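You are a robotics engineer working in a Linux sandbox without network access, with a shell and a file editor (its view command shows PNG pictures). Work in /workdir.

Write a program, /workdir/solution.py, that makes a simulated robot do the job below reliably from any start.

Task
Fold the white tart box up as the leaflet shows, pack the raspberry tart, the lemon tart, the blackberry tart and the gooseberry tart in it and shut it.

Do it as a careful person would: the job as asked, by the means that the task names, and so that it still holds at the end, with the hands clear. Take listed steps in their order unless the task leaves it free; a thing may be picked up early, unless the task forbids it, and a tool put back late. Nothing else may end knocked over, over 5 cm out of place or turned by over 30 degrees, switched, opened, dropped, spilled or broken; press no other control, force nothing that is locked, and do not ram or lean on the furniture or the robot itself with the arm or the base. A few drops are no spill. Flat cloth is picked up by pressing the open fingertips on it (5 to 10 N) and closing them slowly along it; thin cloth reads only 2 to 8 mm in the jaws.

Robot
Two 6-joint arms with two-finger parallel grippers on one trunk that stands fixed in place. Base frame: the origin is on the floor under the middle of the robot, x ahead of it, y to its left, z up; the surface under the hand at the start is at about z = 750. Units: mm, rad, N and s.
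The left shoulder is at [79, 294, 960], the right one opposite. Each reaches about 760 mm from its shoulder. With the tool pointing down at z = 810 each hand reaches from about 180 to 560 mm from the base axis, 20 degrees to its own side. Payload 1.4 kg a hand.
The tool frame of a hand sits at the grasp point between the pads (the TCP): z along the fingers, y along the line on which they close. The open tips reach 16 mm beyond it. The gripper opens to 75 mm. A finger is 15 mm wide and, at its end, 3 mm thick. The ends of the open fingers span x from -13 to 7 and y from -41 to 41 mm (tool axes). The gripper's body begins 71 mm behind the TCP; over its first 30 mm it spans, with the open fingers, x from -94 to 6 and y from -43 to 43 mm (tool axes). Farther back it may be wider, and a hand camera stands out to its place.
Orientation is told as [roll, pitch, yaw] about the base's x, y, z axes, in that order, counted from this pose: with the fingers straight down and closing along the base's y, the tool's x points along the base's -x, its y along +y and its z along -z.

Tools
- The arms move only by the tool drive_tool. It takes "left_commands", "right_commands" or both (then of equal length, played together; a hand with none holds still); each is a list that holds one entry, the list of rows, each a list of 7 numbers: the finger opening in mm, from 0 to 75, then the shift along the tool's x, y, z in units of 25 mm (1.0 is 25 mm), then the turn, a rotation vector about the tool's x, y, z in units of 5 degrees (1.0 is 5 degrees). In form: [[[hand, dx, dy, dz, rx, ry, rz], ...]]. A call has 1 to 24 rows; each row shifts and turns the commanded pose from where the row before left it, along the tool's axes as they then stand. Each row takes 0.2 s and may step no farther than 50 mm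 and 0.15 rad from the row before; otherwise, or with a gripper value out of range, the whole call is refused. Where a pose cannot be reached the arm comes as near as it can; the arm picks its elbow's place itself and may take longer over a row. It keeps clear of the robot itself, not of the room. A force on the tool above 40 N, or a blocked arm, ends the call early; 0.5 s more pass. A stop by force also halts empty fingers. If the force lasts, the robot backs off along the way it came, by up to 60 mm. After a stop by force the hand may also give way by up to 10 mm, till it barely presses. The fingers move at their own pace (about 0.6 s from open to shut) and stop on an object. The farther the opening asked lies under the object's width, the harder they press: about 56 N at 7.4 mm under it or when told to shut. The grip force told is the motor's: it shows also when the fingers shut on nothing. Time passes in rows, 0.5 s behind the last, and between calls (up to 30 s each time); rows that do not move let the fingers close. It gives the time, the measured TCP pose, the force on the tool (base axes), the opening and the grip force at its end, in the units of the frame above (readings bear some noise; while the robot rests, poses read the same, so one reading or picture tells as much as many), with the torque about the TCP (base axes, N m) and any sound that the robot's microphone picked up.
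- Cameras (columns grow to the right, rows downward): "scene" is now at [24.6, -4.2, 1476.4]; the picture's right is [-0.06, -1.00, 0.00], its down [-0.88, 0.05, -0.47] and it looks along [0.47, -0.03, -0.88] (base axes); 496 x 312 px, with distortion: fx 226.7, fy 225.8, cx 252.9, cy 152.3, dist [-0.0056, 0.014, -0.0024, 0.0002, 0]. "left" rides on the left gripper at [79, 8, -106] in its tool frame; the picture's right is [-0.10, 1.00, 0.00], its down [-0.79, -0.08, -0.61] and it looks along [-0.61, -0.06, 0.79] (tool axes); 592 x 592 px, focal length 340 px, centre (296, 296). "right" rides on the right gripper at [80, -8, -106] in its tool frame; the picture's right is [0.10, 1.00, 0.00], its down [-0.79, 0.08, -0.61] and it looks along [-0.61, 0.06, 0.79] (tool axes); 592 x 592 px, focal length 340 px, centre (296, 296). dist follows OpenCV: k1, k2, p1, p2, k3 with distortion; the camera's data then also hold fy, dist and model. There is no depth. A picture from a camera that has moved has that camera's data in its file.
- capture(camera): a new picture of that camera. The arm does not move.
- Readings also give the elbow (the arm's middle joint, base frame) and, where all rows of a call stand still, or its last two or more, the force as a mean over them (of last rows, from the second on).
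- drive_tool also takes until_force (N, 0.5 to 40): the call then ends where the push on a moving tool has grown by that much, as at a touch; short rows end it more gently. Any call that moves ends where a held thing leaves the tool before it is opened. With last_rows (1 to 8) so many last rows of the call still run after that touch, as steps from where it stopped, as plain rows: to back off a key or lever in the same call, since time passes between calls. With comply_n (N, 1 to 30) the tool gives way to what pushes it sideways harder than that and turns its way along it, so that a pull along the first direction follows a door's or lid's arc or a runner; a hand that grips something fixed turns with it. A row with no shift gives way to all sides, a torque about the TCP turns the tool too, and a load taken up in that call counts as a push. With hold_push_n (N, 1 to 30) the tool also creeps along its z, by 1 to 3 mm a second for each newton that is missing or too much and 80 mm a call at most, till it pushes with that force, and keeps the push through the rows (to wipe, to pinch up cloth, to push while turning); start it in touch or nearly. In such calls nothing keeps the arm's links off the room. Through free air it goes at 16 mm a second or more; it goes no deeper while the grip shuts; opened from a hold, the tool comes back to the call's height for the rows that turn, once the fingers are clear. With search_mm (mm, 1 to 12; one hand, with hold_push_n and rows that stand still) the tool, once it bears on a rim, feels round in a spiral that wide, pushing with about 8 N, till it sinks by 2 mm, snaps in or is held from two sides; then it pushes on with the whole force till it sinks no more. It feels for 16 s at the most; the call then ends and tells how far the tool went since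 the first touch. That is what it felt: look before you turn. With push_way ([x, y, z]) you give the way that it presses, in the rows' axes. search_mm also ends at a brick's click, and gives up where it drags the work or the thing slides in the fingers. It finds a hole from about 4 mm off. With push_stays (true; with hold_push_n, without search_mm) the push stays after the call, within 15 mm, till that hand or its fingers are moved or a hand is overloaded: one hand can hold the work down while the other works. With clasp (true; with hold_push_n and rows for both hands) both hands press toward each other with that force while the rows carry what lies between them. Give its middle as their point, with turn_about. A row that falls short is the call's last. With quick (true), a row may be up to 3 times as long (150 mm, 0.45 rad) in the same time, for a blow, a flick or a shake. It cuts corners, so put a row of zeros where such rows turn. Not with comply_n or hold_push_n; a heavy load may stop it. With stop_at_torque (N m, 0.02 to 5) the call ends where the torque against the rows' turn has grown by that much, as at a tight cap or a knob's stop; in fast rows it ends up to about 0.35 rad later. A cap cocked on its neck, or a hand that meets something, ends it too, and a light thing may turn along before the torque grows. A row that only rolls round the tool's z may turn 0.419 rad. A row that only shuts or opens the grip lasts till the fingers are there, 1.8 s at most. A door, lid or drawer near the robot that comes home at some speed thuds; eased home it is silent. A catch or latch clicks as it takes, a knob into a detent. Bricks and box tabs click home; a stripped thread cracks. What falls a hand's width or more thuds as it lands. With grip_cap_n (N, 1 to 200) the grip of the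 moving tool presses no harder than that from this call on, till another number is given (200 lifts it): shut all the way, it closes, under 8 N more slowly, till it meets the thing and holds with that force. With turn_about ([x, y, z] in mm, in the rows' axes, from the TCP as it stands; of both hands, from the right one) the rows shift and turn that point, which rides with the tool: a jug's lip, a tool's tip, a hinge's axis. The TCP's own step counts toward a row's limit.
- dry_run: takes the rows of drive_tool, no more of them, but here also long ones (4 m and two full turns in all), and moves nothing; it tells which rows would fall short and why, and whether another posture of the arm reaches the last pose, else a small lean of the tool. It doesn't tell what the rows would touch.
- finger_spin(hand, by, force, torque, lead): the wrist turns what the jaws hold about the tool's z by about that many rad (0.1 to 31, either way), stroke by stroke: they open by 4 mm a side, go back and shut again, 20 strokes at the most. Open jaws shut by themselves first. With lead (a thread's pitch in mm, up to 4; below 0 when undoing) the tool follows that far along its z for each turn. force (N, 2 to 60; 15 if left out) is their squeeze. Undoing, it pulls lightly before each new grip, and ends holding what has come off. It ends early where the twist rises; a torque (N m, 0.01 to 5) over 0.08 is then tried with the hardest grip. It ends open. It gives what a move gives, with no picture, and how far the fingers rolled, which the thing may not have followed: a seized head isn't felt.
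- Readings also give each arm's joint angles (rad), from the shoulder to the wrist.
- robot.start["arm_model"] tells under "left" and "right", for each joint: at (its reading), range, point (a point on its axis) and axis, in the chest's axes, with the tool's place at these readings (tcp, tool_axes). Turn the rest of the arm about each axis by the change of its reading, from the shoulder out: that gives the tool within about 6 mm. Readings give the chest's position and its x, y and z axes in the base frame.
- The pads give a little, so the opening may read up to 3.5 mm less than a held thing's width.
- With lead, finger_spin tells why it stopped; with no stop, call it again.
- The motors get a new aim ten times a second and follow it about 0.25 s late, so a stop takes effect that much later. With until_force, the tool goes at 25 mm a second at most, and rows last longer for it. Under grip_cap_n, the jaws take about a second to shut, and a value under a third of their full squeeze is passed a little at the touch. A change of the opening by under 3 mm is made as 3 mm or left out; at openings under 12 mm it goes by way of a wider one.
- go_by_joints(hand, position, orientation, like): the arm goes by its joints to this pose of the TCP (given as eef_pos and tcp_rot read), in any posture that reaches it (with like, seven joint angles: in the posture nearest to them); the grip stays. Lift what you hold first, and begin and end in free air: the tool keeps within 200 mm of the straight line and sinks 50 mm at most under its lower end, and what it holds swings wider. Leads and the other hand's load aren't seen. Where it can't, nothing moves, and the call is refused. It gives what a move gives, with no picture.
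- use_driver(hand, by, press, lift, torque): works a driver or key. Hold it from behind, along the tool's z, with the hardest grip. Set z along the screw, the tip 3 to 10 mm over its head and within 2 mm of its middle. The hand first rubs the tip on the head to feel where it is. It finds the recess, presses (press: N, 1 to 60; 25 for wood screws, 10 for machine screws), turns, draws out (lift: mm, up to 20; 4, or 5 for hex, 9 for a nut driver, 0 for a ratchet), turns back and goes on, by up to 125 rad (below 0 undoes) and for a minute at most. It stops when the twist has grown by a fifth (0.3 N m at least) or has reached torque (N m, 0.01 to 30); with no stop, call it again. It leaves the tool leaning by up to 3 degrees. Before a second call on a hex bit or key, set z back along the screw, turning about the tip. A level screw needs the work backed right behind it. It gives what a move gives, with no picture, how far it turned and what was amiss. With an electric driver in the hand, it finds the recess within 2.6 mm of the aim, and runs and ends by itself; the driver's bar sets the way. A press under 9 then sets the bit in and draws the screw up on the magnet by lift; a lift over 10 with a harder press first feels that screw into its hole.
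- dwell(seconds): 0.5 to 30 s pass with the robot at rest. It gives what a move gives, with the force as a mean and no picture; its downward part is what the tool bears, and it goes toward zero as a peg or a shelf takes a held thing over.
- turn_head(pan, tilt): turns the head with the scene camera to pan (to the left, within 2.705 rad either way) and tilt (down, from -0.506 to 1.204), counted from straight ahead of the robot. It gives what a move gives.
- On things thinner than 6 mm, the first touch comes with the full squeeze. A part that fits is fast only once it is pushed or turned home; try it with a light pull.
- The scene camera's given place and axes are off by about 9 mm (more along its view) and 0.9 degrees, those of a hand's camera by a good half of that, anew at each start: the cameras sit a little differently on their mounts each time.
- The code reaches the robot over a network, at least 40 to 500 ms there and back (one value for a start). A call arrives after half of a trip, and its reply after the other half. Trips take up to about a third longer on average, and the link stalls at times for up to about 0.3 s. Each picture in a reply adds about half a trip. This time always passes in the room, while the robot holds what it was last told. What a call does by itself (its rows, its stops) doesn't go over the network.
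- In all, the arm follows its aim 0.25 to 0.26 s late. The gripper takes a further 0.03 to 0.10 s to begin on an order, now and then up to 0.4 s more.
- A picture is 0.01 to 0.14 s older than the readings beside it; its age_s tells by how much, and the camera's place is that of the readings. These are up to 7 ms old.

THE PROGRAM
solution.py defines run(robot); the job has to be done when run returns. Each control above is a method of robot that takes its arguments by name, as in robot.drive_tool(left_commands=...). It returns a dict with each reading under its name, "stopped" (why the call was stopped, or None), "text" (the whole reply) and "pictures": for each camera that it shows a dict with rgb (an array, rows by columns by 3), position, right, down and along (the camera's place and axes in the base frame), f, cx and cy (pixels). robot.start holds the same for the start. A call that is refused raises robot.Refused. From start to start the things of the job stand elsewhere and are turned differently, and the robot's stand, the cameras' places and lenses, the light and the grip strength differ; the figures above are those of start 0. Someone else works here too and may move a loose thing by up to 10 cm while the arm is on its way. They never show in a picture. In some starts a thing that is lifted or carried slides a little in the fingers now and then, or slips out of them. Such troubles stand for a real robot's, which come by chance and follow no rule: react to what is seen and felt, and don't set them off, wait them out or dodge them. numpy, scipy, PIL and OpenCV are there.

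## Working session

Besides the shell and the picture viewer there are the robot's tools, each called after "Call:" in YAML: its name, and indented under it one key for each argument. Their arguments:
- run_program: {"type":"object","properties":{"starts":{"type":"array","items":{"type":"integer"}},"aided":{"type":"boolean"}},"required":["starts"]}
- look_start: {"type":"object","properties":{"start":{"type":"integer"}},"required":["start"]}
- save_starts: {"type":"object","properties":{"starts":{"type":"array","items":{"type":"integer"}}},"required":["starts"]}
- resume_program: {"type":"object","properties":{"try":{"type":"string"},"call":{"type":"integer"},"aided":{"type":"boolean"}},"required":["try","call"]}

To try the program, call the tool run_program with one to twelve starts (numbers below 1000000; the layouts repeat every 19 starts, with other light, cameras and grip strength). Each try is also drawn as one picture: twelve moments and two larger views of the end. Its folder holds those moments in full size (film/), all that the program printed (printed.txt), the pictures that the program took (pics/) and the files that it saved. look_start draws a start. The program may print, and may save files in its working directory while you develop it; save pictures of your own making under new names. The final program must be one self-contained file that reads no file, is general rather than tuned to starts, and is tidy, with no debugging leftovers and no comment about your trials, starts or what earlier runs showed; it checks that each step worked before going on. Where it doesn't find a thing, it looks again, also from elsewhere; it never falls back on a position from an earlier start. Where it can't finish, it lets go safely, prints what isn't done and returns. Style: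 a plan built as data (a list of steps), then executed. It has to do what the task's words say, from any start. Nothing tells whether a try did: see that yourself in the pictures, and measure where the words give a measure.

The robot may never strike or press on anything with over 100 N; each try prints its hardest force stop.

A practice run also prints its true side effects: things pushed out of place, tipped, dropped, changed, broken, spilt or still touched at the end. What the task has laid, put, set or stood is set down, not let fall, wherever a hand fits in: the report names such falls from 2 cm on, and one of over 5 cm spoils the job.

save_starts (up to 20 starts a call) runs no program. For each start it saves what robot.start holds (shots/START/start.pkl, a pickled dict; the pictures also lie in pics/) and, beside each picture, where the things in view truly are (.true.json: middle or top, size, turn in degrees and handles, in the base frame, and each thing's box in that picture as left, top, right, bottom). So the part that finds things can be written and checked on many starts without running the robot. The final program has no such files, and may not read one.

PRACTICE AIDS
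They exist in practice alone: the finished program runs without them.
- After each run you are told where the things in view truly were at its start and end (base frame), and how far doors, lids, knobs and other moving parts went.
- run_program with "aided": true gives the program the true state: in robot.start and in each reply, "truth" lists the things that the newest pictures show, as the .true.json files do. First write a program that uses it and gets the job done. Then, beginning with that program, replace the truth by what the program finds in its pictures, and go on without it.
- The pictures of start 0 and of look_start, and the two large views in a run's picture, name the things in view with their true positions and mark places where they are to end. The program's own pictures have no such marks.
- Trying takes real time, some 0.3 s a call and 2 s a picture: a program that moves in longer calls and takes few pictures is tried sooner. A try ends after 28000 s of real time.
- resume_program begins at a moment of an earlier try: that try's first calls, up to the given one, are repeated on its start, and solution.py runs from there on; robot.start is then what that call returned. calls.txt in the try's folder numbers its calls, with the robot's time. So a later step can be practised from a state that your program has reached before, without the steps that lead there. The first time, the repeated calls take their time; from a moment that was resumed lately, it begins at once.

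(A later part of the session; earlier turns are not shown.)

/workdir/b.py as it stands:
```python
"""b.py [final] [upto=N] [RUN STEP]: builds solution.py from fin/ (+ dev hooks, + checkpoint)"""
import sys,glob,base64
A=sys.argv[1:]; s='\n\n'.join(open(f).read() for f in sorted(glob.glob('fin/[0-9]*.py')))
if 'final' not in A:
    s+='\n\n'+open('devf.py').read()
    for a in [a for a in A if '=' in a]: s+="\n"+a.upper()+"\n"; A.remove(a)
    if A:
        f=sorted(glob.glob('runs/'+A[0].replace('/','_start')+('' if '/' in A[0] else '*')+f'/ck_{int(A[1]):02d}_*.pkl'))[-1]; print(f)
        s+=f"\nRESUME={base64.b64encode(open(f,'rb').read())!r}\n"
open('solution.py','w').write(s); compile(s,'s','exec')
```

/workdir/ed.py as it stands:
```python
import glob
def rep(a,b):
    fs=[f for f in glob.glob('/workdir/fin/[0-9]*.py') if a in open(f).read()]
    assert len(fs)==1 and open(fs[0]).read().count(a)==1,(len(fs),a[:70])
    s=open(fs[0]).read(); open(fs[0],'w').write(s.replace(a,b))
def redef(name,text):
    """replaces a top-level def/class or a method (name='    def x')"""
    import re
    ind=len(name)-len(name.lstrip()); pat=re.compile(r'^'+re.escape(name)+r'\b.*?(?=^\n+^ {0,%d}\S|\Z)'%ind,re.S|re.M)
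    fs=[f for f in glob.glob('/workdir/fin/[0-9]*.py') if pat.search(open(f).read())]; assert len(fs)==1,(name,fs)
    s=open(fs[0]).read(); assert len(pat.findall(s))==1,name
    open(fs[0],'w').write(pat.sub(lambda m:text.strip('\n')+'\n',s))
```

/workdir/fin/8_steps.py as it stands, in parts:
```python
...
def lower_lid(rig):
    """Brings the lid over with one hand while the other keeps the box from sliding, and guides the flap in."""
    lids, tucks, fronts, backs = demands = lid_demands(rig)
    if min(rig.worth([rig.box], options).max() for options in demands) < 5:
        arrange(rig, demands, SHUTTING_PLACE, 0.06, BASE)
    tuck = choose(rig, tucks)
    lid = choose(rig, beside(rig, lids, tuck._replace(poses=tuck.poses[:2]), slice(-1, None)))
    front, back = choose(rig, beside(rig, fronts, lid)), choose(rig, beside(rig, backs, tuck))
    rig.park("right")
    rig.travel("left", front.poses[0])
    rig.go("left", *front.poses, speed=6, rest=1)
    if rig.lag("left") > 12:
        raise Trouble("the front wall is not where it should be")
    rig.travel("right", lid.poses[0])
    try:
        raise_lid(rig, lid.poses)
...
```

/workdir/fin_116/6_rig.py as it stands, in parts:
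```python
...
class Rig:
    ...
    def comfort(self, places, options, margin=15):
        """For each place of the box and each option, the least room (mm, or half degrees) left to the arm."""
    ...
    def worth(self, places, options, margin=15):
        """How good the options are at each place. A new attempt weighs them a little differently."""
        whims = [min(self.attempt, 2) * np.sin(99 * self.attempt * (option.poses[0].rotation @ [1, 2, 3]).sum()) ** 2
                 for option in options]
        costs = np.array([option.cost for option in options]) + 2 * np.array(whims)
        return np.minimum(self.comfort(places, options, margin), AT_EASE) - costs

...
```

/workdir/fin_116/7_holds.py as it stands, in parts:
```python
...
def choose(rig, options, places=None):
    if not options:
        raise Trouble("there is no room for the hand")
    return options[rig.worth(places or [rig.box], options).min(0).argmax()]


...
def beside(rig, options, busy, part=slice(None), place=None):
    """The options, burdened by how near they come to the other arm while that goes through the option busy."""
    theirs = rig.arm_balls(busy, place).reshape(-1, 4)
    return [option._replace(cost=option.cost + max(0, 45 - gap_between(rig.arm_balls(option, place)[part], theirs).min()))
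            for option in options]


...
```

```bash
cd /workdir && python3 b.py tries=99 >/dev/null; for s in 15 31 21 30; do echo "-- $s"; python3 dry.py 116/$s 20 2>&1 | cut -c1-170 | grep -v "^ #" | head -14; done
```

```text
-- 15
== 20 shut the lid #564 t1423
* choose left comfort38 cost6 z[64,5,-76] x[-77,4,-64] at[0,67,102]
* choose right comfort13 cost0 z[42,59,-69] x[-64,73,24] at[-16,-12,95]
* choose left comfort31 cost3 z[0,-84,-54] x[0,54,-84] at[0,96,34]
* choose right comfort66 cost0 z[0,57,-82] x[0,82,57] at[0,-97,40]
* choose right comfort23 cost0 z[0,0,-100] x[-100,0,0] at[0,58,51]
!! The box is folded, packed and shut.
== end #596 t1529
 cpu 3
-- 31
== 20 shut the lid #487 t1452
* choose left comfort20 cost0 z[0,7,-100] x[-100,0,0] at[0,67,102]
* choose right comfort21 cost3 z[82,37,-43] x[-41,91,2] at[-16,-12,95]
* choose left comfort21 cost3 z[0,-84,-54] x[0,54,-84] at[0,96,34]
* choose right comfort43 cost0 z[0,57,-82] x[0,82,57] at[0,-97,40]
* choose left comfort46 cost0 z[0,0,-100] x[-100,0,0] at[0,58,51]
!! The box is folded, packed and shut.
== end #519 t1562
 cpu 3
-- 21
== 20 shut the lid #557 t1655
* choose left comfort28 cost0 z[0,7,-100] x[-100,0,0] at[0,67,102]
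* choose right comfort22 cost2 z[64,44,-63] x[-54,84,3] at[-16,-12,95]
* choose left comfort21 cost3 z[0,-84,-54] x[0,54,-84] at[0,96,34]
* choose right comfort71 cost0 z[0,57,-82] x[0,82,57] at[0,-97,40]
* choose left comfort45 cost0 z[0,0,-100] x[-100,0,0] at[0,58,51]
!! The box is folded, packed and shut.
== end #589 t1759
 cpu 3
-- 30
== 20 shut the lid #514 t1434
* choose left comfort26 cost2 z[26,7,-96] x[97,-2,26] at[0,67,102]
* choose right comfort7 cost16 z[42,66,-62] x[0,68,73] at[-16,-12,95]
* choose left comfort24 cost3 z[0,-84,-54] x[0,54,-84] at[0,96,34]
* choose right comfort63 cost0 z[0,57,-82] x[0,82,57] at[0,-97,40]
* choose right comfort62 cost0 z[0,0,-100] x[-100,0,0] at[0,58,51]
!! The box is folded, packed and shut.
== end #546 t1540
 cpu 3
```

```bash
cd /workdir && python3 - <<'EOF'
from ed import *
rep('''    tuck = choose(rig, tucks)
    lid = choose(rig, beside(rig, lids, tuck._replace(poses=tuck.poses[:2]), slice(-1, None)))
''','''    pairs = [(tuck, choose(rig, beside(rig, lids, tuck._replace(poses=tuck.poses[:2]), slice(-1, None)))) for tuck in tucks]
    tuck, lid = max(pairs, key=lambda pair: rig.worth([rig.box], pair).min())
''')
EOF
python3 b.py tries=99 >/dev/null; for s in 30; do echo "-- $s"; python3 dry.py 116/$s 20 2>&1 | cut -c1-170 | grep -v "^ #" | head -20; done; python3 b.py split=3 tries=1 116/15 20
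```

```text
-- 30
== 20 shut the lid #514 t1434
* choose right comfort9 cost2 z[64,50,-58] x[0,76,65] at[-16,-12,95]
* choose right comfort7 cost4 z[42,66,-62] x[0,68,73] at[-16,-12,95]
* choose right comfort9 cost2 z[64,50,-58] x[0,76,65] at[-16,-12,95]
* choose right comfort7 cost4 z[42,66,-62] x[0,68,73] at[-16,-12,95]
* choose right comfort9 cost2 z[64,50,-58] x[0,76,65] at[-16,-12,95]
* choose right comfort7 cost16 z[42,66,-62] x[0,68,73] at[-16,-12,95]
* choose right comfort9 cost2 z[64,50,-58] x[0,76,65] at[-16,-12,95]
* choose right comfort7 cost11 z[42,66,-62] x[0,68,73] at[-16,-12,95]
* choose right comfort9 cost2 z[64,50,-58] x[0,76,65] at[-16,-12,95]
* choose right comfort9 cost9 z[64,56,-52] x[0,68,73] at[-16,-12,95]
* choose right comfort7 cost13 z[42,66,-62] x[0,68,73] at[-16,-12,95]
* choose left comfort24 cost3 z[0,-84,-54] x[0,54,-84] at[0,96,34]
* choose right comfort63 cost0 z[0,57,-82] x[0,82,57] at[0,-97,40]
* choose right comfort62 cost0 z[0,0,-100] x[-100,0,0] at[0,58,51]
!! The box is folded, packed and shut.
== end #547 t1542
 cpu 3
runs/116_start15/ck_20_564.pkl
```

Call:
resume_program:
  try: "116_start15"
  call: 564
  aided: true

```text
start 15: the program ran to its end; ended at 1544 s after 45 calls; force stops 2, the hardest at 47 N; side effects: none; picture: runs/117_start15/film.png
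truly, at the start (base frame, mm): white tart box middle [446.0, -288.0, 751.0], turned -176.0 degrees; raspberry tart middle [290.0, 58.0, 763.0], turned -29.0 degrees; white tart box inside top [446.0, -290.0, 753.0], turned -176.0 degrees; lemon tart middle [365.0, 16.0, 763.0], turned -29.0 degrees; blackberry tart middle [331.0, 133.0, 763.0], turned -29.0 degrees; gooseberry tart middle [406.0, 92.0, 763.0], turned -29.0 degrees; small baking sheet middle [348.0, 75.0, 755.0], turned -29.0 degrees; white tart box right side middle [335.0, -297.0, 751.0], turned to 0.0 degrees (shut 90.0, open 0.0); white tart box right front ear middle [326.0, -180.0, 751.0], turned to -0.0 degrees (shut 90.0, open 0.0); white tart box inner wall middle [433.0, -117.0, 751.0], turned to 0.0 degrees (shut 90.0, open 0.0); white tart box front wall middle [437.0, -173.0, 751.0], turned to -0.0 degrees (shut 90.0, open 0.0); white tart box wall top middle [435.0, -145.0, 751.0], turned to -0.0 degrees (shut 90.0, open 0.0); white tart box right back ear middle [344.0, -412.0, 751.0], turned to 0.0 degrees (shut 90.0, open 0.0); white tart box back wall middle [455.0, -404.0, 751.0], turned to -0.0 degrees (shut 90.0, open 0.0); white tart box left side middle [557.0, -280.0, 751.0], turned to 0.0 degrees (shut 90.0, open 0.0); white tart box left front ear middle [548.0, -163.0, 751.0], turned to -0.0 degrees (shut 90.0, open 0.0)
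truly, at the end (base frame, mm): white tart box middle [453.0, -171.0, 751.0], turned 165.0 degrees; raspberry tart middle [474.0, -218.0, 762.0], turned -30.0 degrees; white tart box inside top [452.0, -173.0, 753.0], turned 165.0 degrees; lemon tart middle [410.0, -196.0, 762.0], turned -29.0 degrees; blackberry tart middle [490.0, -154.0, 762.0], turned -26.0 degrees; gooseberry tart middle [429.0, -133.0, 762.0], turned -29.0 degrees; white tart box right back ear middle [373.0, -241.0, 776.0], turned to 89.5 degrees (shut 90.0, open 0.0); white tart box back wall middle [428.0, -260.0, 776.0], turned to 87.6 degrees (shut 90.0, open 0.0); white tart box right lid wing middle [375.0, -155.0, 778.0], turned to 97.6 degrees (shut 90.0, open 0.0); white tart box right side middle [370.0, -148.0, 776.0], turned to 90.8 degrees (shut 90.0, open 0.0); white tart box left back ear middle [486.0, -272.0, 775.0], turned to 89.5 degrees (shut 90.0, open 0.0); white tart box lid middle [451.0, -178.0, 797.0], turned to 94.6 degrees (shut 90.0, open 0.0); small baking sheet middle [348.0, 75.0, 755.0], turned -29.0 degrees; white tart box left side middle [536.0, -194.0, 776.0], turned to 91.0 degrees (shut 90.0, open 0.0); white tart box right front ear middle [421.0, -71.0, 776.0], turned to 89.6 degrees (shut 90.0, open 0.0); white tart box wall top middle [476.0, -86.0, 801.0], turned to 81.4 degrees (shut 90.0, open 0.0)
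truly, parts that move: white tart box right side turns from 90 (shut) to 0 (open) degrees: 0 at the start, 0 to 148.6 on the way, 90.8 at the end; white tart box right front ear turns from 90 (shut) to 0 (open) degrees: -0 at the start, -29.3 to 139.6 on the way, 89.6 at the end; white tart box inner wall turns from 90 (shut) to 0 (open) degrees: 0 at the start, 0 to 108.5 on the way, 97.6 at the end; white tart box front wall turns from 90 (shut) to 0 (open) degrees: -0 at the start, -1.7 to 90.6 on the way, 89.5 at the end; white tart box wall top turns from 90 (shut) to 0 (open) degrees: -0 at the start, -0.2 to 107.4 on the way, 81.4 at the end; white tart box right back ear turns from 90 (shut) to 0 (open) degrees: 0 at the start, -29.9 to 148.4 on the way, 89.5 at the end; white tart box back wall turns from 90 (shut) to 0 (open) degrees: -0 at the start, -2 to 90.5 on the way, 87.6 at the end; white tart box left side turns from 90 (shut) to 0 (open) degrees: 0 at the start, 0 to 150.7 on the way, 91 at the end
The box is folded, packed and shut.
```

```bash
cd /workdir; sed -E 's/ (FBe|FFe|NBe|NFe|FW|WT|IW)[0-9-]+//g' runs/117_start15/log.txt | grep -v "choose right comfort.*-16,-12" | cut -c1-190
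```

```text
== 20 shut the lid #564 t1423 B[448,-170,-15] BW33 FL54 FS91 FWg89 LID-2 NS91 NW98
* choose left comfort31 cost3 z[0,-84,-54] x[0,54,-84] at[0,96,34] 
* choose right comfort66 cost0 z[0,57,-82] x[0,82,57] at[0,-97,40] 
 #565 r g[-155,-271,180] e[0,1,-1] w75.0 G0 F[3,1,1] B[448,-170,-15] BW33 FL54 FS91 FWg89 LID-2 NS91 NW98
 #566 l g[0,111,64] e[3,-1,2] w50.1 G0 F[-10,1,1] B[448,-170,-15] BW33 FL54 FS91 FWg89 LID-2 NS91 NW98
 #567 l g[0,96,34] e[1,1,0] w50.1 G0 F[-3,1,2] B[448,-171,-15] BW33 FL54 FS91 FWg89 LID-2 NS91 NW98
 #568 r g[-21,-316,103] e[-3,1,-4] w0.0 G41 F[-1,0,0] B[448,-171,-15] BW33 FL54 FS91 FWg89 LID-2 NS91 NW98
 #570 r g[-10,-64,200] e[-1,0,-4] w0.0 G41 F[1,-1,-2] B[448,-171,-15] BW33 FL54 FS91 FWg89 LID11 NS91 NW98
 #571 r g[-12,-27,164] e[-2,1,-2] w0.0 G41 F[0,-1,4] B[448,-171,-15] BW33 FL54 FS91 FWg89 LID31 NS91 NW98
 #572 r g[-14,-15,121] e[-1,1,0] w0.0 G41 F[-5,-1,2] B[448,-171,-15] BW90 FL54 FS91 FWg89 LID48 NS91 NW98
 #573 r g[-16,-12,95] e[-1,2,0] w0.0 G41 F[-3,-1,3] B[447,-171,-15] BW90 FL54 FS91 FWg89 LID62 NS91 NW98
 #574 l g[0,141,54] e[3,1,-1] w50.1 G0 F[9,1,-1] B[447,-171,-15] BW90 FL54 FS91 FWg89 LID62 NS91 NW98
 #575 l g[0,78,149] e[-3,1,-1] w74.0 G0 F[1,0,2] B[447,-171,-15] BW90 FL54 FS91 FWg89 LID62 NS91 NW98
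 #576 l g[0,78,109] e[2,-1,2] w74.0 G1 F[0,0,2] B[447,-171,-15] BW90 FL54 FS91 FWg89 LID66 NS91 NW98
 #577 r g[-16,-42,125] e[2,0,0] w0.0 G41 F[-1,1,-3] B[447,-171,-15] BW90 FL54 FS91 FWg89 LID66 NS91 NW98
 #578 r g[0,-132,70] e[2,-1,-2] w50.1 G0 F[-5,2,1] B[447,-171,-15] BW90 FL54 FS91 FWg89 LID67 NS91 NW98
 #579 r g[0,-97,40] e[-3,0,-2] w50.1 G0 F[5,-2,-3] B[447,-171,-15] BW90 FL54 FS91 FWg89 LID67 NS91 NW98
 #580 l g[0,59,101] e[3,2,2] w74.0 G0 F[-8,7,1] B[447,-171,-15] BW90 FL56 FS91 FWg89 LID67 NS91 NW98
 #581 l g[0,52,95] e[-1,0,-3] w74.1 G1 F[7,-3,-1] B[447,-171,-15] BW87 FL72 FS91 FWg89 LID74 NS91 NW98
 #582 l g[0,42,90] e[1,-2,0] w74.2 G1 F[-10,9,1] B[449,-171,-16] BW85 FL94 FS91 FWg89 LID74 NS91 NW98
 #583 l g[0,34,91] e[2,-6,2] w74.2 G1 F[-9,9,0] B[450,-172,-16] BW85 FL112 FS91 FWg89 LID72 NS91 NW98
 #584 l g[0,32,93] e[5,-9,4] w74.8 G4 F[-5,10,4] B[453,-175,-16] BW84 FL114 FS91 FWg89 LID70 NS91 NW98
 #585 l g[0,20,93] e[7,-2,7] w74.9 G6 F[-6,14,4] B[454,-177,-16] BW84 FL115 FS91 FWg89 LID69 NS91 NW98
 #586 l g[0,18,93] e[7,0,7] w75.0 G5 F[-7,12,6] B[454,-177,-16] BW84 FL115 FS91 FWg89 LID69 NS91 NW98
 #587 l g[0,22,77] e[8,0,8] w75.0 G6 F[6,3,7] B[454,-179,-16] BW85 FL116 FS91 FWg89 LID74 NS91 NW98
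 #588 l g[0,25,62] e[10,-1,8] w75.0 G6 F[6,2,4] B[454,-181,-16] BW86 FL116 FS91 FWg89 LID80 NS91 NW98
 #589 l g[0,35,63] e[10,-10,11] w74.8 G5 F[-9,8,5] B[454,-181,-17] BW86 FL115 FS91 FWg89 LID78 NS91 NW98
 #590 l g[0,46,62] e[12,-18,16] w75.0 G6 F[-4,4,8] B[455,-181,-17] BW87 FL114 FS91 FWg89 LID76 NS91 NW98
 #591 l g[0,53,52] e[8,-5,5] w74.0 G0 F[0,1,3] B[453,-171,-15] BW89 FL89 FS91 FWg89 LID90 NS91 NW98
 #592 r g[0,-132,70] e[-1,1,-2] w50.1 G0 F[0,1,-2] B[453,-171,-15] BW89 FL89 FS91 FWg89 LID91 NS91 NW98
 #593 l g[0,53,102] e[1,2,-2] w74.0 G0 F[0,-1,-4] B[453,-171,-15] BW88 FL87 FS91 FWg89 LID93 NS91 NW98
 #595 l g[-383,496,180] e[1,-1,-1] w74.0 G0 F[2,2,2] B[453,-171,-15] BW88 FL87 FS91 FWg89 LID93 NS91 NW98
 #596 r g[-155,-271,180] e[-1,4,0] w75.0 G0 F[3,0,0] B[453,-171,-15] BW88 FL87 FS91 FWg89 LID93 NS91 NW98
 #598 r g[-108,-62,150] e[-2,0,-1] w75.0 G0 F[1,1,1] B[453,-171,-15] BW88 FL87 FS91 FWg89 LID93 NS91 NW98
= #599 hand r45 share0.95 len1244 moved[7,-7,-1] err[5,-17,-2] cam[0,0,-1] BW=92/88 LID=92/93
* see_lid [92,92,92] B[453,-171,-15] BW88 FL87 FS91 FWg89 LID93 NS91 NW98
* choose right comfort22 cost0 z[0,0,-100] x[-100,0,0] at[0,58,51] 
 #600 r g[0,58,111] e[-1,1,-1] w0.0 G37 F[-9,-5,-2] B[453,-171,-15] BW88 FL87 FS91 FWg89 LID93 NS91 NW98
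 #601 r g[0,58,51] e[-2,0,0] w0.0 G37 F[-2,-1,2] B[453,-171,-15] BW88 FL87 FS91 FWg89 LID93 NS91 NW98
 #602 r g[0,58,51] e[-2,0,-3] w0.0 G37 F[1,0,4] B[453,-171,-15] BW88 FL85 FS91 FWg89 LID95 NS91 NW98
 #603 r g[0,58,65] e[-1,1,-2] w0.0 G37 F[3,3,-2] B[453,-171,-15] BW88 FL85 FS91 FWg89 LID95 NS91 NW98
 #604 r g[0,58,111] e[1,2,-4] w0.0 G38 F[1,1,-2] B[453,-171,-15] BW88 FL85 FS91 FWg89 LID95 NS91 NW98
 #605 r g[-157,-269,180] e[-3,2,1] w75.0 G0 F[1,0,2] B[453,-171,-15] BW88 FL85 FS91 FWg89 LID95 NS91 NW98
 #607 r g[-108,-62,150] e[-2,0,-1] w75.0 G0 F[3,2,1] B[453,-171,-15] BW88 FL85 FS91 FWg89 LID95 NS91 NW98
= #608 hand r45 share0.92 len1440 moved[1,-5,-1] err[-3,-14,-2] cam[0,0,-3] BW=93/88 LID=88/95 FL=92/85
* see_lid [93,88,92] B[453,-171,-15] BW88 FL85 FS91 FWg89 LID95 NS91 NW98
!! The box is folded, packed and shut.
 #609 r g[-149,-269,180] e[-1,1,-1] w75.0 G0 F[-4,1,-2] B[453,-171,-15] BW88 FL85 FS91 FWg89 LID95 NS91 NW98
== end #609 t1544 B[453,-171,-15] BW88 FL85 FS91 FWg89 LID95 NS91 NW98
```

```bash
cd /workdir && sed -n 62,500p fin/8_steps.py
```

```text
            view = rig.view(hand)
            pictures.append(view.rgb)
            view.spread = np.repeat([0.05, 12.0], 3)
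            fit = align(view, guess, rig.shape, 60, 12)
            view.pose, view.spread = fit.pose, np.repeat([0.1, 30.0], 3)
            fit = Fit(view, fit.box, rig.shape, [0.01] * 3).refine(4, 2, 2)
            if fit.share > 0.75 and fit.length > 250:
                arm.add_sighting(arm.joints(rig.reply), fit)
                tints.append((view.wood, view.white))
        pixels = find_finger_tips(pictures)
        arm.tips = None if pixels is None else ((view.focal, view.centre), pixels, rig.width(hand))
        rig.park(hand)
        if len(arm.sightings) < 3:
            raise Trouble(f"the {hand} hand has seen too little of the blank")
        rig.tints[hand] = np.median(tints, 0)
    view = rig.survey()
    if rig.box.distance(guess) > 8:
        raise Trouble("the blank has moved")
    rig.box = fit_errors(list(rig.arms.values()), guess)
    view.spread = np.repeat([0.02, 12.0], 3)
    rig.eye = Fit(view, rig.box, rig.shape, [0.01] * 3).refine(30, 20, 12, 7, 4, 4).pose
    find_tarts(rig, rig.survey(reach=10, swing=2))


# ---------------------------------------------------------------- the sides


class Pinch:
    """A hand over a flat side wall, with one finger on the base and the other beyond the wall's edge."""

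    def __init__(self, grip):
        panel = PANELS[grip.name]
        self.grip, self.out, self.axis, self.length = grip, panel.out, panel.axis, panel.length
        self.hinge = panel.hinge + panel.axis * grip.along + EZ * CARD / 2
        self.rotation = grip.on(Shape({grip.name: 90})).rotation

    def pose(self, inside, roll, width, height=0, press=0, jaws=None):
        """The inner tip stands so far inside the crease, and the hand is rolled about it."""
        tilt = about(self.axis, roll)
        return Pose(self.hinge - inside * self.out + height * EZ + tilt @ self.out * width / 2, tilt @ self.rotation,
                    width if jaws is None else jaws, -press * EZ)

    def span(self, inside, angle, overlap, length=None):
        """Roll and opening for the wall at this angle, with its edge (or a point nearer) so far up the outer finger."""
        x, z = np.array([cos(angle), sin(angle)]) * (length or self.length) + (inside, 0)
        width = np.sqrt(x * x + z * z - overlap * overlap)
        return np.degrees(np.arctan2(z, x) - np.arctan2(overlap, width)), width

    def biting(self, angle, overlap, width=None, out=0):
        """The upright hand with the wall's edge so far up its outer finger."""
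        width = overlap / np.tan(np.radians(angle)) + CARD / sin(angle) if width is None else width
        edge = self.hinge + self.out * (self.length * cos(angle) + CARD / 2 * sin(angle))
        return Pose(edge + self.out * (out - width / 2) + EZ * (self.length * sin(angle) - CARD - overlap), self.rotation, width)


def pinch_options(rig, sides):
    options = []
    for side in sides:
        for grip in grips(side, (-45, -22, 0, 22, 45), (-12, 0, 12)):
            pinch = Pinch(grip)
            poses = [pinch.pose(20, 0, 75, 30), pinch.pose(20, -2, 75), pinch.pose(14, 34, 58),
                     grip.around(Shape({side: 50}), Shape({side: 90}), 50).back(45)]
            if min(rig.shape.but({side: 0}).gap(pose.balls()[8:], family(side)) for pose in poses) > 3:
                cost = abs(grip.along) / 10 + abs(grip.lean) / 2
                options += [Option(hand, cost + (hand == "left") * 2, poses, pinch) for hand in HANDS]
    return options


def nick(rig, hand, pinch, angle):
    """Pinches a wall by its edge and rolls the hand, so that the crease keeps a first bend."""
    flat, press = angle < 5, 14
    roll, overlap, squeeze = (-2.2, 0, 13) if flat else (-0.5, pinch.length * sin(angle) + 0.5, 8)
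    top = 38 + 1.2 * angle
    rig.go(hand, pinch.pose(20, roll, 75, 6), speed=6, rest=2)
    rig.glance(hand, 12, 3)
    rig.go(hand, pinch.pose(20, roll, 75, 5), rest=1)
    rig.settle(hand)
    rig.go(hand, pinch.pose(20, roll, 75), pinch.pose(20, roll, 75, press=press), speed=3, rest=2)
    press += np.clip(0.6 * (22 - rig.reply[hand + "_contact_force"][2]), -4, 6)
    closing = [pinch.pose(20 + flat * (width - 75) / 4, roll, width, press=press) for width in (72, 69, *range(68, 59, -1))]
    rig.go(hand, *closing[:2], speed=99, cap=200)
    rig.go(hand, *(pose.but(width=0) for pose in closing[2:]), speed=99, rest=2, cap=squeeze)
    width = rig.width(hand)
    inside = width - pinch.length * cos(angle)
    if inside > 5:
        path = [pinch.pose(inside, early, width, 0, press, 0) for early in np.arange(roll, 3, 0.6)]
        path += [pinch.pose(inside, *pinch.span(inside, now, overlap), 0, press, 0) for now in np.arange(angle + 6, top + 1, 2)]
        rig.go(hand, *path, speed=99, rest=20)
        roll = pinch.span(inside, top, overlap)[0]
    inside = max(inside, 5)
    opening = np.linspace(rig.width(hand), 75, 5)[1:]
    rig.go(hand, *(pinch.pose(inside, roll, width, press=8) for width in opening), speed=99, cap=200)
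    rig.go(hand, pinch.pose(inside, roll, 75), pinch.pose(inside, roll, 75, 8), pinch.pose(inside, 0, 75, 8),
           pinch.pose(20, 0, 75, 30), spin=5)
    rig.shape = rig.shape.but({pinch.grip.name: rest_after(top)})


def bite(rig, hand, pinch, angle):
    """Shuts the upright jaws on a wall that stands up a little, which draws it upright between them."""
    overlap, grip = min(pinch.length * sin(angle) - 4, 14), pinch.grip
    width = pinch.biting(angle, overlap).width
    rig.go(hand, pinch.biting(angle, overlap, 75, 10), speed=5, rest=1)
    rig.go(hand, pinch.biting(angle, overlap, width + 6, 3), speed=4, rest=2, cap=200)
    path = [pinch.biting(now, overlap) for now in (angle, angle, *np.arange(angle, 88.1, 2))]
    rig.go(hand, *(pose.but(width=(pose.width - 12) * (pose.width > 24)) for pose in path), speed=99)
    rig.pause(4)
    rig.shape = rig.shape.but({grip.name: 50 if rig.width(hand) > 1 else angle})
    let_side_go(rig, hand, Grip(grip.name, grip.along, pinch.length - overlap, grip.lean, grip.flip))


def raise_side(rig, sides):
    """Brings the handiest of these side walls a stage further up."""
    options = pinch_options(rig, sides)
    if max(rig.shape[side] for side in SIDES) > 35:
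        ground = np.r_[ON_TABLE * [1, 0.8, 1], [PANELS[sides[0]].out * 150]]
        arrange(rig, [options], (385, -225, -10), ground=ground)
    for i, option in enumerate(options):
        pinch = option.detail
        depth = rig.room.depth[rig.room.cells(rig.box.world(pinch.hinge + 57 * pinch.out))]
        options[i] = option._replace(cost=option.cost + 2 * max(0, 5 - depth) - rig.shape[pinch.grip.name])
    hand, _, poses, pinch = choose(rig, options)
    side = pinch.grip.name
    rig.park(OTHER[hand])
    rig.travel(hand, poses[0])
    rig.sight(hand)
    (bite if rig.shape[side] > 14.5 else nick)(rig, hand, pinch, rig.shape[side])
    rig.inspect({side: (0, 64)})


def fold_side(rig, side):
    """Folds a side wall far over, so that it springs back upright."""
    stages = [rig.shape.but({side: angle}) for angle in (90, 120, 150, 88)]
    options = grip_options(rig.shape, grips(side, (-45, -20, 0, 20, 45), range(-40, 41, 10), 28), stages, 56)
    option = take_side_to(rig, options, (385, -230, -10) if side == "far side" else (360, -215, -20))
    hand, grip = option.hand, option.detail[0]
    lead(rig, hand, grip, stages[0], stages[2], 4, press=4)
    rig.pause(8)
    lead(rig, hand, grip, stages[2], stages[3], 7, press=2)
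    leave(rig, hand, grip.on(stages[3]))
    rig.shape = rig.shape.but({side: 87} | dict.fromkeys(family(side)[1:], -14))
    rig.inspect({side: (44, 100)})


def stand_sides(rig, count):
    """Works on the side walls until so many of them stand."""
    for _ in range(10):
        low = sorted((side for side in SIDES if rig.shape[side] < 80), key=lambda side: -rig.shape[side])
        if len(low) <= len(SIDES) - count:
            return
        if rig.shape[low[0]] > 35:
            fold_side(rig, low[0])
        else:
            raise_side(rig, low)
    raise Trouble("the side wall does not stay up")


def ear_options(rig, ear):
    """Holds on an ear from above. Where the fingers widen toward the crease, they keep farther from it."""
    side, up = PANELS[ear].parent, PANELS[ear].axis @ PANELS[PANELS[ear].parent].out
    top, depth, lean = (140, 35, 90) if "front" in ear else (149, 39, 80)
    stages = [rig.shape.but({side: 90, ear: angle}) for angle in (max(0, rig.shape[ear]), 45, 90, top, rest_after(top))]
    holds = [Grip(ear, 8 * up, 33, 90 * up, up), Grip(ear, 8 * up, depth, lean * up, -up)]
    return grip_options(rig.shape, holds, stages, 50)


def fold_ears(rig, ears):
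    """Turns the ears in while the left hand keeps the blank from spinning."""
    ears, pins, hint = [ear for ear in ears if rig.shape[ear] < 60], [], (390, -260, 0)
    for x, heading, lean, roll in product((-55, 0, 55), range(45, 151, 15), (30, 45, 53), (90, 270)):
        spot = Pose((x, 174, 4.5), about(EZ, heading) @ about(EY, lean) @ attitude(roll))
        pins.append(Option("left", abs(x) / 30 + (lean > 50), [spot.but(shift=40 * EZ), spot]))
    holds = [ear_options(rig, ear) for ear in ears]
    helpers = [beside(rig, pins, choose(rig, options, [Frame(*hint)]), place=Frame(*hint)) for options in holds]
    arrange(rig, holds + helpers, hint)
    pinned = None
    for ear in ears:
        option = choose(rig, ear_options(rig, ear))
        grip, stages = option.detail
        spot = choose(rig, beside(rig, [one._replace(cost=-6) if one.poses is pinned else one for one in pins], option))
        if spot.poses is not pinned:
            rig.park("right")
            unpin(rig, "left")
            pin(rig, spot, 8)
            pinned = spot.poses
        take(rig, option)
        lead(rig, "right", grip, stages[0], stages[3], 5.5)
        rig.pause(7)
        lead(rig, "right", grip, stages[3], stages[4], 6)
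        leave(rig, "right", grip.on(stages[4]), 30)
        rig.shape = rig.shape.but({ear: stages[4][ear]})
    unpin(rig, "left")
    rig.inspect(dict.fromkeys(ears, (50, 100)))


# ---------------------------------------------------------------- the front and back walls

HEMMED = dict.fromkeys(("front wall", "far front ear", "near front ear", *SIDES), 89.5) | {"wall top": 81, "inner wall": 99}


def tipping(first, wall, top):
    """The hand's way as it tips the box. It bears down only once it is over the wall, lest the box turn in the jaws."""
    panel, poses = PANELS[wall], []
    for share in np.linspace(0, 1, top // 5 + 1):
        tilt = about(panel.axis, -top * share)
        lift, press = np.interp(share, (0, 0.1, 0.55, 0.8), (0, 7, 7, 0)), np.interp(share, (0.7, 0.95), (0, 6))
        poses.append(Pose(panel.hinge + tilt @ (first.tip - panel.hinge) + lift * EZ, tilt @ first.rotation, 0, -press * EZ))
    return poses


def tip_box(rig, wall, top, side_angle, rest, hint):
    """Creases a wall by tipping the box onto it against the table."""
    options, lying = [], Shape({name: rig.shape[name] for name in family("lid")[1:]})
    for option in side_options(rig, ["near side"], range(-50, 51, 5)):
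        grip = option.detail[0]
        path = tipping(grip.on(rig.shape.but({"near side": side_angle})), wall, top)
        lever = (PANELS[wall].hinge - path[0].tip) @ PANELS[wall].out
        if lever < 75 and lying.gap(path[-1].balls()) > 4:
            options.append(Option(option.hand, option.cost + (lever - 45) / 4,
                                  option.poses[:3] + path[3::3] + path[-1:], (grip, path)))
    hand, _, _, (grip, path) = take_side_to(rig, options, hint, 0.04)
    rig.go(hand, path[0], spin=3)
    rig.go(hand, *path[:len(path) // 2], spin=4, speed=10)
    rig.go(hand, *path[len(path) // 2:], spin=4, speed=10)
    rig.pause(8)
    rig.go(hand, *path[::-1], spin=5, speed=15)
    let_side_go(rig, hand, grip)
    rig.shape = rig.shape.but({wall: rest})
    rig.inspect({wall: (0, 60)})


def on_inner_wall(wall, top, inner, depth):
    """A point on the outside of the inner wall, and the way into it, with the three front creases at these angles."""
    shape = Shape({"front wall": wall, "wall top": top, "inner wall": inner})
    return shape.point("inner wall", (0, PANELS["inner wall"].hinge[1] + depth, 0)), shape.places["inner wall"][0][:, 2]


def hemming(slope):
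    """The left hand with its fingers pointing down and by slope toward the box's back."""
    return about(EX, -slope) @ attitude(0, 22)


def softening(wall):
    """The shut fingers raise the front wall, bend the wall top over the ears and draw it back to bend it further."""
    poses = []
    for *place, slope, force, down in (
            (wall - 10, 0, 0, 22, 50, 0, 0), (wall + 8, 1, 1, 24, 50, 1, 0), (68, 3, 3, 28, 50, 2, 0),
            (90, 6, 5, 30, 50, 2, 0), (90, 32, 10, 30, 45, 2, 0), (88, 58, 12, 28, 40, 2, 0), (80, 80, 10, 26, 35, 0, 4),
            (65, 95, 7, 26, 35, 0, 5), (50, 106, 4, 26, 35, 0, 6), (38, 114, 2, 26, 35, 0, 6)):
        spot, inward = on_inner_wall(*place)
        poses.append(Pose(spot - 2 * inward, hemming(slope), 0, force * inward - down * EZ))
    return [poses[0].but(shift=(0, 35, 60)), poses[0].but(shift=(0, 30, 12))] + poses


def closing():
    """The lower finger stands the front wall up; only then the upper one turns the inner wall down past the ears."""
    def pose(y, z, slope, width, force):
        return Pose((0, y, z) - hemming(slope)[:, 1] * width / 2, hemming(slope), width, -force * EY)

    poses = [pose(*row) for row in ((175, 34, 60, 50, 0), (145, 27, 60, 50, 0), (112, 29, 60, 50, 1), (93, 31, 58, 50, 2))]
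    for top, inner, depth, height in ((64, 2, 28, 31), (78, 3, 28, 31), (90, 8, 28, 30), (90, 32, 32, 24), (90, 58, 39, 16)):
        _, inside, above = on_inner_wall(90, top, inner, depth)[0] - (0, 93, height)
        poses.append(pose(93, height, np.degrees(np.arctan2(above, -inside)), np.hypot(inside, above), 1.5))
    return poses


def seat_tabs(rig, pinched):
    """Pinches the double wall. Rolling the jaws one way lifts the tabs over the base, and the other way sinks them."""
    rig.go("left", pinched, speed=2)
    rig.go("left", pinched.but(width=0), rest=4)
    for slope in (4, 12):
        if rig.width("left") > 13:
            rig.go("left", Pose(pinched.tip, hemming(slope)), spin=3, rest=3)
    doubled = rig.width("left") < 15
    rig.go("left", Pose(pinched.tip, hemming(-6)), spin=3, rest=10)
    for squeeze, lower in ((25, 0), (15, 0), (10, 1), (7, 2), (4, 3)):
        rig.go("left", pinched.but(width=0, shift=-lower * EZ), rest=5, cap=squeeze)
    rig.go("left", pinched.but(width=16, shift=-lower * EZ), rest=2, cap=200)
    rig.go("left", pinched.but(width=60), rest=2)
    rig.go("left", pinched.but(width=60, shift=58 * EZ), speed=12)
    if doubled and rig.clicks < 2:
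        top = pinched.but(tip=(0, 88, 51), width=4)
        rig.go("left", top.but(shift=12 * EZ), rest=3)
        rig.go("left", top, *(top.but(push=(0, sideways, -10)) for sideways in (0, 3, -3, 3, 0)), top, speed=4)
    rig.go("left", pinched.but(width=60, shift=83 * EZ), speed=12)


def hem(rig):
    """Turns the wall top and the inner wall over the ears and pinches them down until both tabs click."""
    soften, close = softening(min(rig.shape["front wall"], 50)), closing()
    pinched = Pose((0, 88, 16), hemming(-3), 12)
    work = Option("left", 0, soften + close + [pinched, pinched.but(shift=70 * EZ)])
    spots = [Pose((0, y, CARD), about(EX, lean) @ attitude(yaw))
             for y, yaw, lean in product((-45, -25), range(0, 360, 45), (0, 15, 30))]
    pins = [Option("right", 40 * (1 + spot.rotation[2, 2]), [spot.but(shift=75 * EZ), spot])
            for spot in spots if rig.shape.gap(spot.balls()[6:], ["base"]) > 10]
    arrange(rig, [[work], pins], (380, -185, -10), 0.08)
    rig.park("left")
    pin(rig, choose(rig, beside(rig, pins, work)), 12)
    if rig.shape["front wall"] > 75:
        rig.travel("left", pinched.but(width=50, shift=60 * EZ))
        rig.go("left", pinched.but(width=50), speed=8, cap=200)
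    else:
        if rig.shape["wall top"] < 35:
            rig.travel("left", soften[0])
            rig.go("left", *soften[1:3], speed=8, cap=200)
            rig.go("left", *soften[3:], speed=4)
            rig.pause(7)
            free = soften[-1].but(push=np.zeros(3))
            rig.go("left", free, free.but(shift=(0, 15, 25)), free.but(shift=(0, 45, 40)), speed=6)
            rig.shape = rig.shape.but({"front wall": 44, "wall top": 66})
            rig.go("left", close[0].but(shift=15 * EZ), close[0], speed=12)
        else:
            rig.travel("left", close[0])
        rig.go("left", close[1], speed=8, cap=200)
        rig.go("left", *close[2:4], speed=4)
        rig.go("left", *close[4:], speed=3, spin=3)
        rig.pause(2)
    rig.shape = rig.shape.but(HEMMED)
    seat_tabs(rig, pinched)
    unpin(rig, "right", 80)
    if rig.clicks < 2:
        raise Trouble("the tabs have not both clicked")
    rig.locked = HEMMED


# ---------------------------------------------------------------- the lid's wings and flap

WINGS = ("near wing", "far wing")
WING_PIN = 45


def raise_back_wall(rig):
    tip_box(rig, "back wall", 90, 90, 30, (380, -100, -10))


def fold_flap(rig, name, top, hint):
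    """Takes a wing or the flap by its faces, in the air, and turns it to the angle top."""
    shape, options = rig.shape, []
    toward_flap = np.sign(PANELS[name].axis @ -EY)
    alongs = [toward_flap * along for along in (-30, -5, 20, 40)] if toward_flap else (-45, 0, 45)
    candidates = grips(name, alongs, range(-60, 61, 12), 18)
    for ahead, raised in product((0, 15, 30), (-8, 0, 15, 30)):
        first = shape.but({name: shape[name] + ahead})
        last = shape.but({name: top + 4, "back wall": shape["back wall"] + raised})
        stages = [first, blend(first, last, 0.5), last, shape.but({name: max(rest_after(top) + 3, first[name])})]
        options += grip_options(shape, candidates, stages, 72, ahead / 8 + abs(raised) / 6)
    arrange(rig, [options], hint, 0.015, BASE)
    option = choose(rig, options)
    grip, stages = option.detail
    rig.park("left")
    take(rig, option)
    lead(rig, "right", grip, stages[0], stages[2], 5)
    rig.pause(8)
    lead(rig, "right", grip, stages[2], stages[3], 7)
    leave(rig, "right", grip.on(stages[3]), 30)
    rig.shape = rig.shape.but({name: rest_after(top)})
    rig.inspect({name: (0, max(rest_after(top), shape[name]) + 14)})


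def bend_wing(rig, name):
    """Bends a wing as far as one hold allows; the near one needs two holds."""
    if name == "near wing" and rig.shape[name] < 48:
        fold_flap(rig, name, 116, (410, -170, 12))
    else:
        fold_flap(rig, name, 148, (410, -150, -70))


def laying_flat(shape, pinch):
    """The way of open jaws that come down astride a wing and lay the lid on the table."""
    low, inner_tip, flat = pinch.pose(WING_PIN, 0, 75), pinch.pose(WING_PIN, 0, 0).tip, lid_laid_flat(shape)
    poses = [low.but(shift=blend(shape, flat, share).point("lid", inner_tip) - inner_tip) for share in (0, 0.4, 0.7, 1)]
    return [poses[0].but(shift=62 * EZ), poses[0].but(shift=12 * EZ)] + poses


def pressing(pinch, angle):
    """The jaws' way as they fold a wing flat. Its edge keeps sliding toward the finger's tip, or it would lock there."""
    overlaps = (62, 78, 90, 105, 122), (36, 38, 31.5, 23, 16)
    spans = [pinch.span(WING_PIN, now, np.interp(now, *overlaps)) for now in np.linspace(angle, 122, 7)]
    spans += [pinch.span(WING_PIN, now, 0, 26) for now in (137, 149, 161, 172)]
    return [pinch.pose(WING_PIN, max(roll, 3), width, press=13) for roll, width in [(3, 75), (spans[0][0], 75)] + spans]


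def rocking_options(rig, grip):
    """Ways to raise the lid by its wing. With the lid flat the box rocks onto its back wall, and it may stay so."""
    standing, options = rig.shape.but({grip.name: 99}), []
    stages = [blend(lid_laid_flat(standing), standing, share) for share in np.linspace(0, 1, 5)]
    for lean in range(-36, 37, 6):
        poses = [Grip(grip.name, grip.along, 10, lean, grip.flip).on(stage) for stage in stages]
        if stages[0].gap(poses[0].but(width=40).balls()[12:], [grip.name]) > 5:
            options.append(Option("right", abs(lean - grip.lean) / 6, poses + [poses[-1].back(55)]))
    return options


def press_wing(rig, name):
    """One finger pins the lid to the table; the other leads the wing nearly flat onto it, so that it stays in."""
    for least in (48, 70):
        if rig.shape[name] < least:
            bend_wing(rig, name)
    options, flat = [], lid_laid_flat(rig.shape)
    for grip in grips(name, (-25, 0, 25), range(-24, 25, 12)):
        pinch = Pinch(grip)
        poses = laying_flat(rig.shape, pinch)[:3] + pressing(pinch, min(rig.shape[name], 90) - 4)
        gap = min(shape.gap(np.array([pose.balls()[12:] for pose in part]), [name]).min()
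                  for shape, part in ((rig.shape, poses[:3]), (flat, poses[3:])))
        if gap > 3:
            options.append(Option("right", abs(grip.along) / 12 + abs(grip.lean) / 6 + max(0, 12 - gap) / 2, poses, pinch))
    hint, ground = (400, -110, -10), np.r_[BASE, [PANELS[name].hinge * [0.8, 1.1, 0]]]
    rocks = rocking_options(rig, choose(rig, options, [Frame(*hint)]).detail.grip)
    arrange(rig, [options, rocks], hint, 0.01, ground)
    hand, _, poses, pinch = choose(rig, options)
    rocking = choose(rig, rocking_options(rig, pinch.grip)).poses
    rig.park(OTHER[hand])
    rig.travel(hand, poses[0])
    down = laying_flat(rig.expect_box(hand), pinch)
    rig.go(hand, *down[:2], speed=10, rest=1, cap=200)
    rig.settle(hand)
    rig.go(hand, *down[2:], speed=8)
    with suppress(Trouble):
        rig.go(hand, poses[3], speed=3, rest=1)
        rig.go(hand, *poses[4:], speed=2, spin=2)
        rig.pause(7)
        rig.go(hand, *poses[:4:-1], speed=4, spin=5)
    rig.go(hand, down[-1], speed=4, spin=5)
    rig.go(hand, rocking[0].but(width=40), speed=8, spin=5)
    rig.go(hand, rocking[0].but(width=20), rocking[0], rest=3)
    rig.go(hand, *rocking[1:-1], speed=8, spin=4)
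    leave(rig, hand, rocking[-2])
    rig.shape = rig.shape.but({name: 100})
    rig.inspect({name: (0, 116)})


# ---------------------------------------------------------------- the tarts

SLOTS = {"raspberry": (34, -36), "lemon": (-34, -36), "blackberry": (34, 32), "gooseberry": (-34, 32)}
TART_LEANS = (0, 10, 20, 28, 36)
TART_GRIP, TART_JAWS = 2.5, 43  # The jaws stop at this force, and in any case at this opening.
OVER_WALL, SHUTTING_PLACE = 67, (410, -130, 0)
```

```bash
cd /workdir && cat > S <<'EOF'
#!/bin/bash
# ./S RUN/START step [step2]: log of steps
f=runs/${1/\//_start}/log.txt
awk -v a=$2 -v b=${3:-$2} '/^== /{on=($2>=a && $2<=b && $2!="end")} on' $f | sed -E "s/ (${HIDE:-FBe|FFe|NBe|NFe|FW|WT|IW|FS|NS})[0-9-]+\b//g" | grep -v "choose right comfort.*-16,-12" | cut -c1-170
EOF
chmod +x S; ./S 116/15 12; ./S 116/30 12 | tail -22
```

```text
== 12 press the far wing in #410 t1053 B[402,-181,-11] BW34 FWg89 LID-2 NW98
* choose right comfort-6 cost2 far wing al-25 lean0 f1 
* best_place [405,-192,-13]->[370,-185,-10] hint(400, -110, -10) worth[20,20] space30 
* choose right comfort65 cost0 near side al0 lean0 f-1 
 #411 r g[-87,0,83] e[-1,2,-1] w56.0 G0 F[0,0,2] B[402,-181,-11] BW34 FWg89 LID-2 NW98
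= #412 hand r25 share0.95 len300 moved[8,2,0] err[11,-9,-2] cam[0,0,0]
 #413 r g[-87,0,28] e[-1,1,-1] w56.0 G0 F[-1,1,2] B[402,-181,-11] BW34 FWg89 LID-2 NW98
 #414 r g[-87,0,28] e[1,3,-1] w2.1 G54 F[-3,-3,0] B[408,-182,-12] BW34 FWg89 LID-2 NW98
 #415 r g[-129,-9,28] e[0,2,-1] w2.1 G54 F[4,3,-2] B[365,-180,-9] BW34 FWg89 LID-2 NW98
 #416 r g[-87,0,28] e[-2,2,-1] w2.1 G55 F[3,2,-1] B[362,-179,-9]z756 BW34 FWg89 LID-2 NW98
 #417 r g[-89,0,83] e[3,3,-2] w40.0 G0 F[0,0,-3] B[362,-180,-9] BW34 FWg89 LID-2 NW98
 #418 r g[-108,0,133] e[0,1,-1] w75.0 G0 F[2,3,1] B[362,-180,-9] BW34 FWg89 LID-2 NW98
= #419 hand r45 share0.91 len852 moved[-2,-4,-1] err[6,-9,-2] cam[0,0,-2]
* choose right comfort24 cost0 far wing al0 lean0 f1 
* choose right comfort43 cost0 z[16,-47,-87] x[0,-88,48] at[71,-189,133] 
 #420 r g[74,-215,146] e[0,1,0] w75.0 G0 F[-6,0,-1] B[362,-180,-9] BW34 FWg89 LID-2 NW98
= #421 hand r25 share0.96 len948 moved[-2,1,0] err[4,-8,-2] cam[0,0,2]
 #422 r g[74,-216,94] e[0,1,-1] w75.0 G0 F[0,0,2] B[362,-180,-9] BW34 FWg89 LID-2 NW98
 #423 r g[74,-240,3] e[-2,1,1] w75.0 G0 F[-2,2,10] B[360,-194,-9]z800 BW32 FWg89 NW98
 #424 r g[74,-240,5] e[-3,1,1] w74.8 G0 F[4,3,23] B[360,-194,-9]z800 BW32 FWg89 NW98
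!#425 stopped in row 23 (right hand): the force on the tool passed its limit at 47 N (the readings are from after th
 #426 r g[52,-239,16] e[0,0,0] w40.3 G2 F[-4,2,10] B[360,-194,-9]z800 BW32 FWg123 NW98
 #427 r g[74,-240,3] e[6,0,2] w74.9 G0 F[-1,0,7] B[360,-194,-9]z799 BW32 FWg89 NW98
 #428 r g[80,-240,11] e[-7,1,-2] w40.2 G0 F[4,0,-2] B[361,-194,-9]z799 BW32 FWg90 NW98
 #429 r g[80,-240,11] e[-1,1,-2] w2.1 G55 F[0,1,0] B[358,-192,-10]z798 BW32 FWg98 LID-2 NW98
 #430 r g[80,-214,86] e[1,2,-2] w2.1 G55 F[-5,-2,1] B[359,-176,-8]z757 BW31 FWg96 LID-3 NW98
 #431 r g[80,-214,86] e[0,1,-2] w2.1 G55 F[-3,-1,0] B[360,-178,-8]z756 BW31 FWg96 LID-3 NW98
 #432 r g[71,-189,133] e[1,0,-3] w40.0 G0 F[1,0,-3] B[359,-178,-9] BW31 FWg89 LID-3 NW98
 #433 r g[-8,-195,173] e[1,0,-1] w74.9 G0 F[0,0,-2] B[359,-178,-9] BW31 FWg89 LID-3 NW98
= #434 hand r45 share0.97 len860 moved[2,3,0] err[8,-7,-2] cam[0,0,1] FWg=93/89
 #357 r g[7,32,28] e[4,-2,2] w2.1 G57 F[6,2,4] B[377,-143,-10] BW34 FWg88 LID-3 NW98
 #358 r g[87,0,28] e[3,-2,1] w2.0 G57 F[-5,-4,4] B[378,-141,-11] BW34 FWg88 LID-3 NW98
 #359 r g[89,0,83] e[0,0,-3] w40.0 G0 F[1,1,-2] B[378,-141,-10] BW34 FWg88 LID-3 NW98
 #360 r g[60,-104,113] e[-2,0,0] w75.0 G0 F[5,2,0] B[378,-141,-10] BW34 FWg88 LID-2 NW98
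= #361 hand r45 share0.99 len1164 moved[4,-9,-1] err[-4,-3,-1] cam[0,0,1]
* choose right comfort37 cost0 far wing al0 lean0 f1 
* choose right comfort58 cost0 z[16,-50,-85] x[0,-86,50] at[71,-186,134] 
 #362 r g[74,-217,142] e[-2,1,0] w75.0 G0 F[1,1,-2] B[378,-141,-10] BW34 FWg88 LID-2 NW98
= #363 hand r25 share0.97 len796 moved[-5,3,1] err[-9,0,0] cam[0,0,2]
 #364 r g[74,-217,92] e[-1,-1,0] w75.0 G0 F[0,0,2] B[378,-141,-10] BW34 FWg88 LID-2 NW98
 #365 r g[74,-240,3] e[-2,-2,2] w75.0 G0 F[-3,2,8] B[375,-156,-10]z800 BW32 FWg88 NW98
 #366 r g[74,-240,5] e[-3,-1,2] w74.7 G0 F[3,2,20] B[375,-156,-10]z800 BW32 FWg88 NW98
!#367 stopped in row 24 (right hand): the force on the tool passed its limit at 41 N (the readings are from after th
 #368 r g[54,-241,19] e[0,0,0] w40.9 G0 F[-6,3,10] B[375,-156,-10]z800 BW32 FWg122 NW98
 #369 r g[74,-240,3] e[9,-1,3] w74.7 G0 F[0,1,10] B[379,-157,-10]z800 BW32 FWg89 NW98
 #370 r g[80,-240,11] e[-9,-1,-2] w40.0 G0 F[3,0,0] B[379,-157,-10]z800 BW32 FWg93 NW98
 #371 r g[80,-240,11] e[-2,-1,-1] w2.0 G56 F[2,0,0] B[370,-156,-10]z799 BW31 FWg99 NW98
 #372 r g[80,-213,88] e[0,1,-3] w2.0 G57 F[-3,-1,2] B[373,-137,-9]z754 BW32 FWg97 LID-3 NW98
 #373 r g[80,-213,88] e[-1,0,-2] w2.0 G57 F[-3,-2,0] B[373,-139,-9]z754 BW32 FWg98 LID-2 NW98
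 #374 r g[71,-186,134] e[2,-2,-2] w40.0 G0 F[1,0,-2] B[372,-139,-10] BW32 FWg89 LID-3 NW98
 #375 r g[15,-154,201] e[3,-3,-2] w74.9 G0 F[0,0,-2] B[372,-139,-10] BW32 FWg89 LID-3 NW98
= #376 hand r45 share1.00 len1052 moved[0,-2,1] err[-3,-3,1] cam[0,0,-1] FWg=93/89
```

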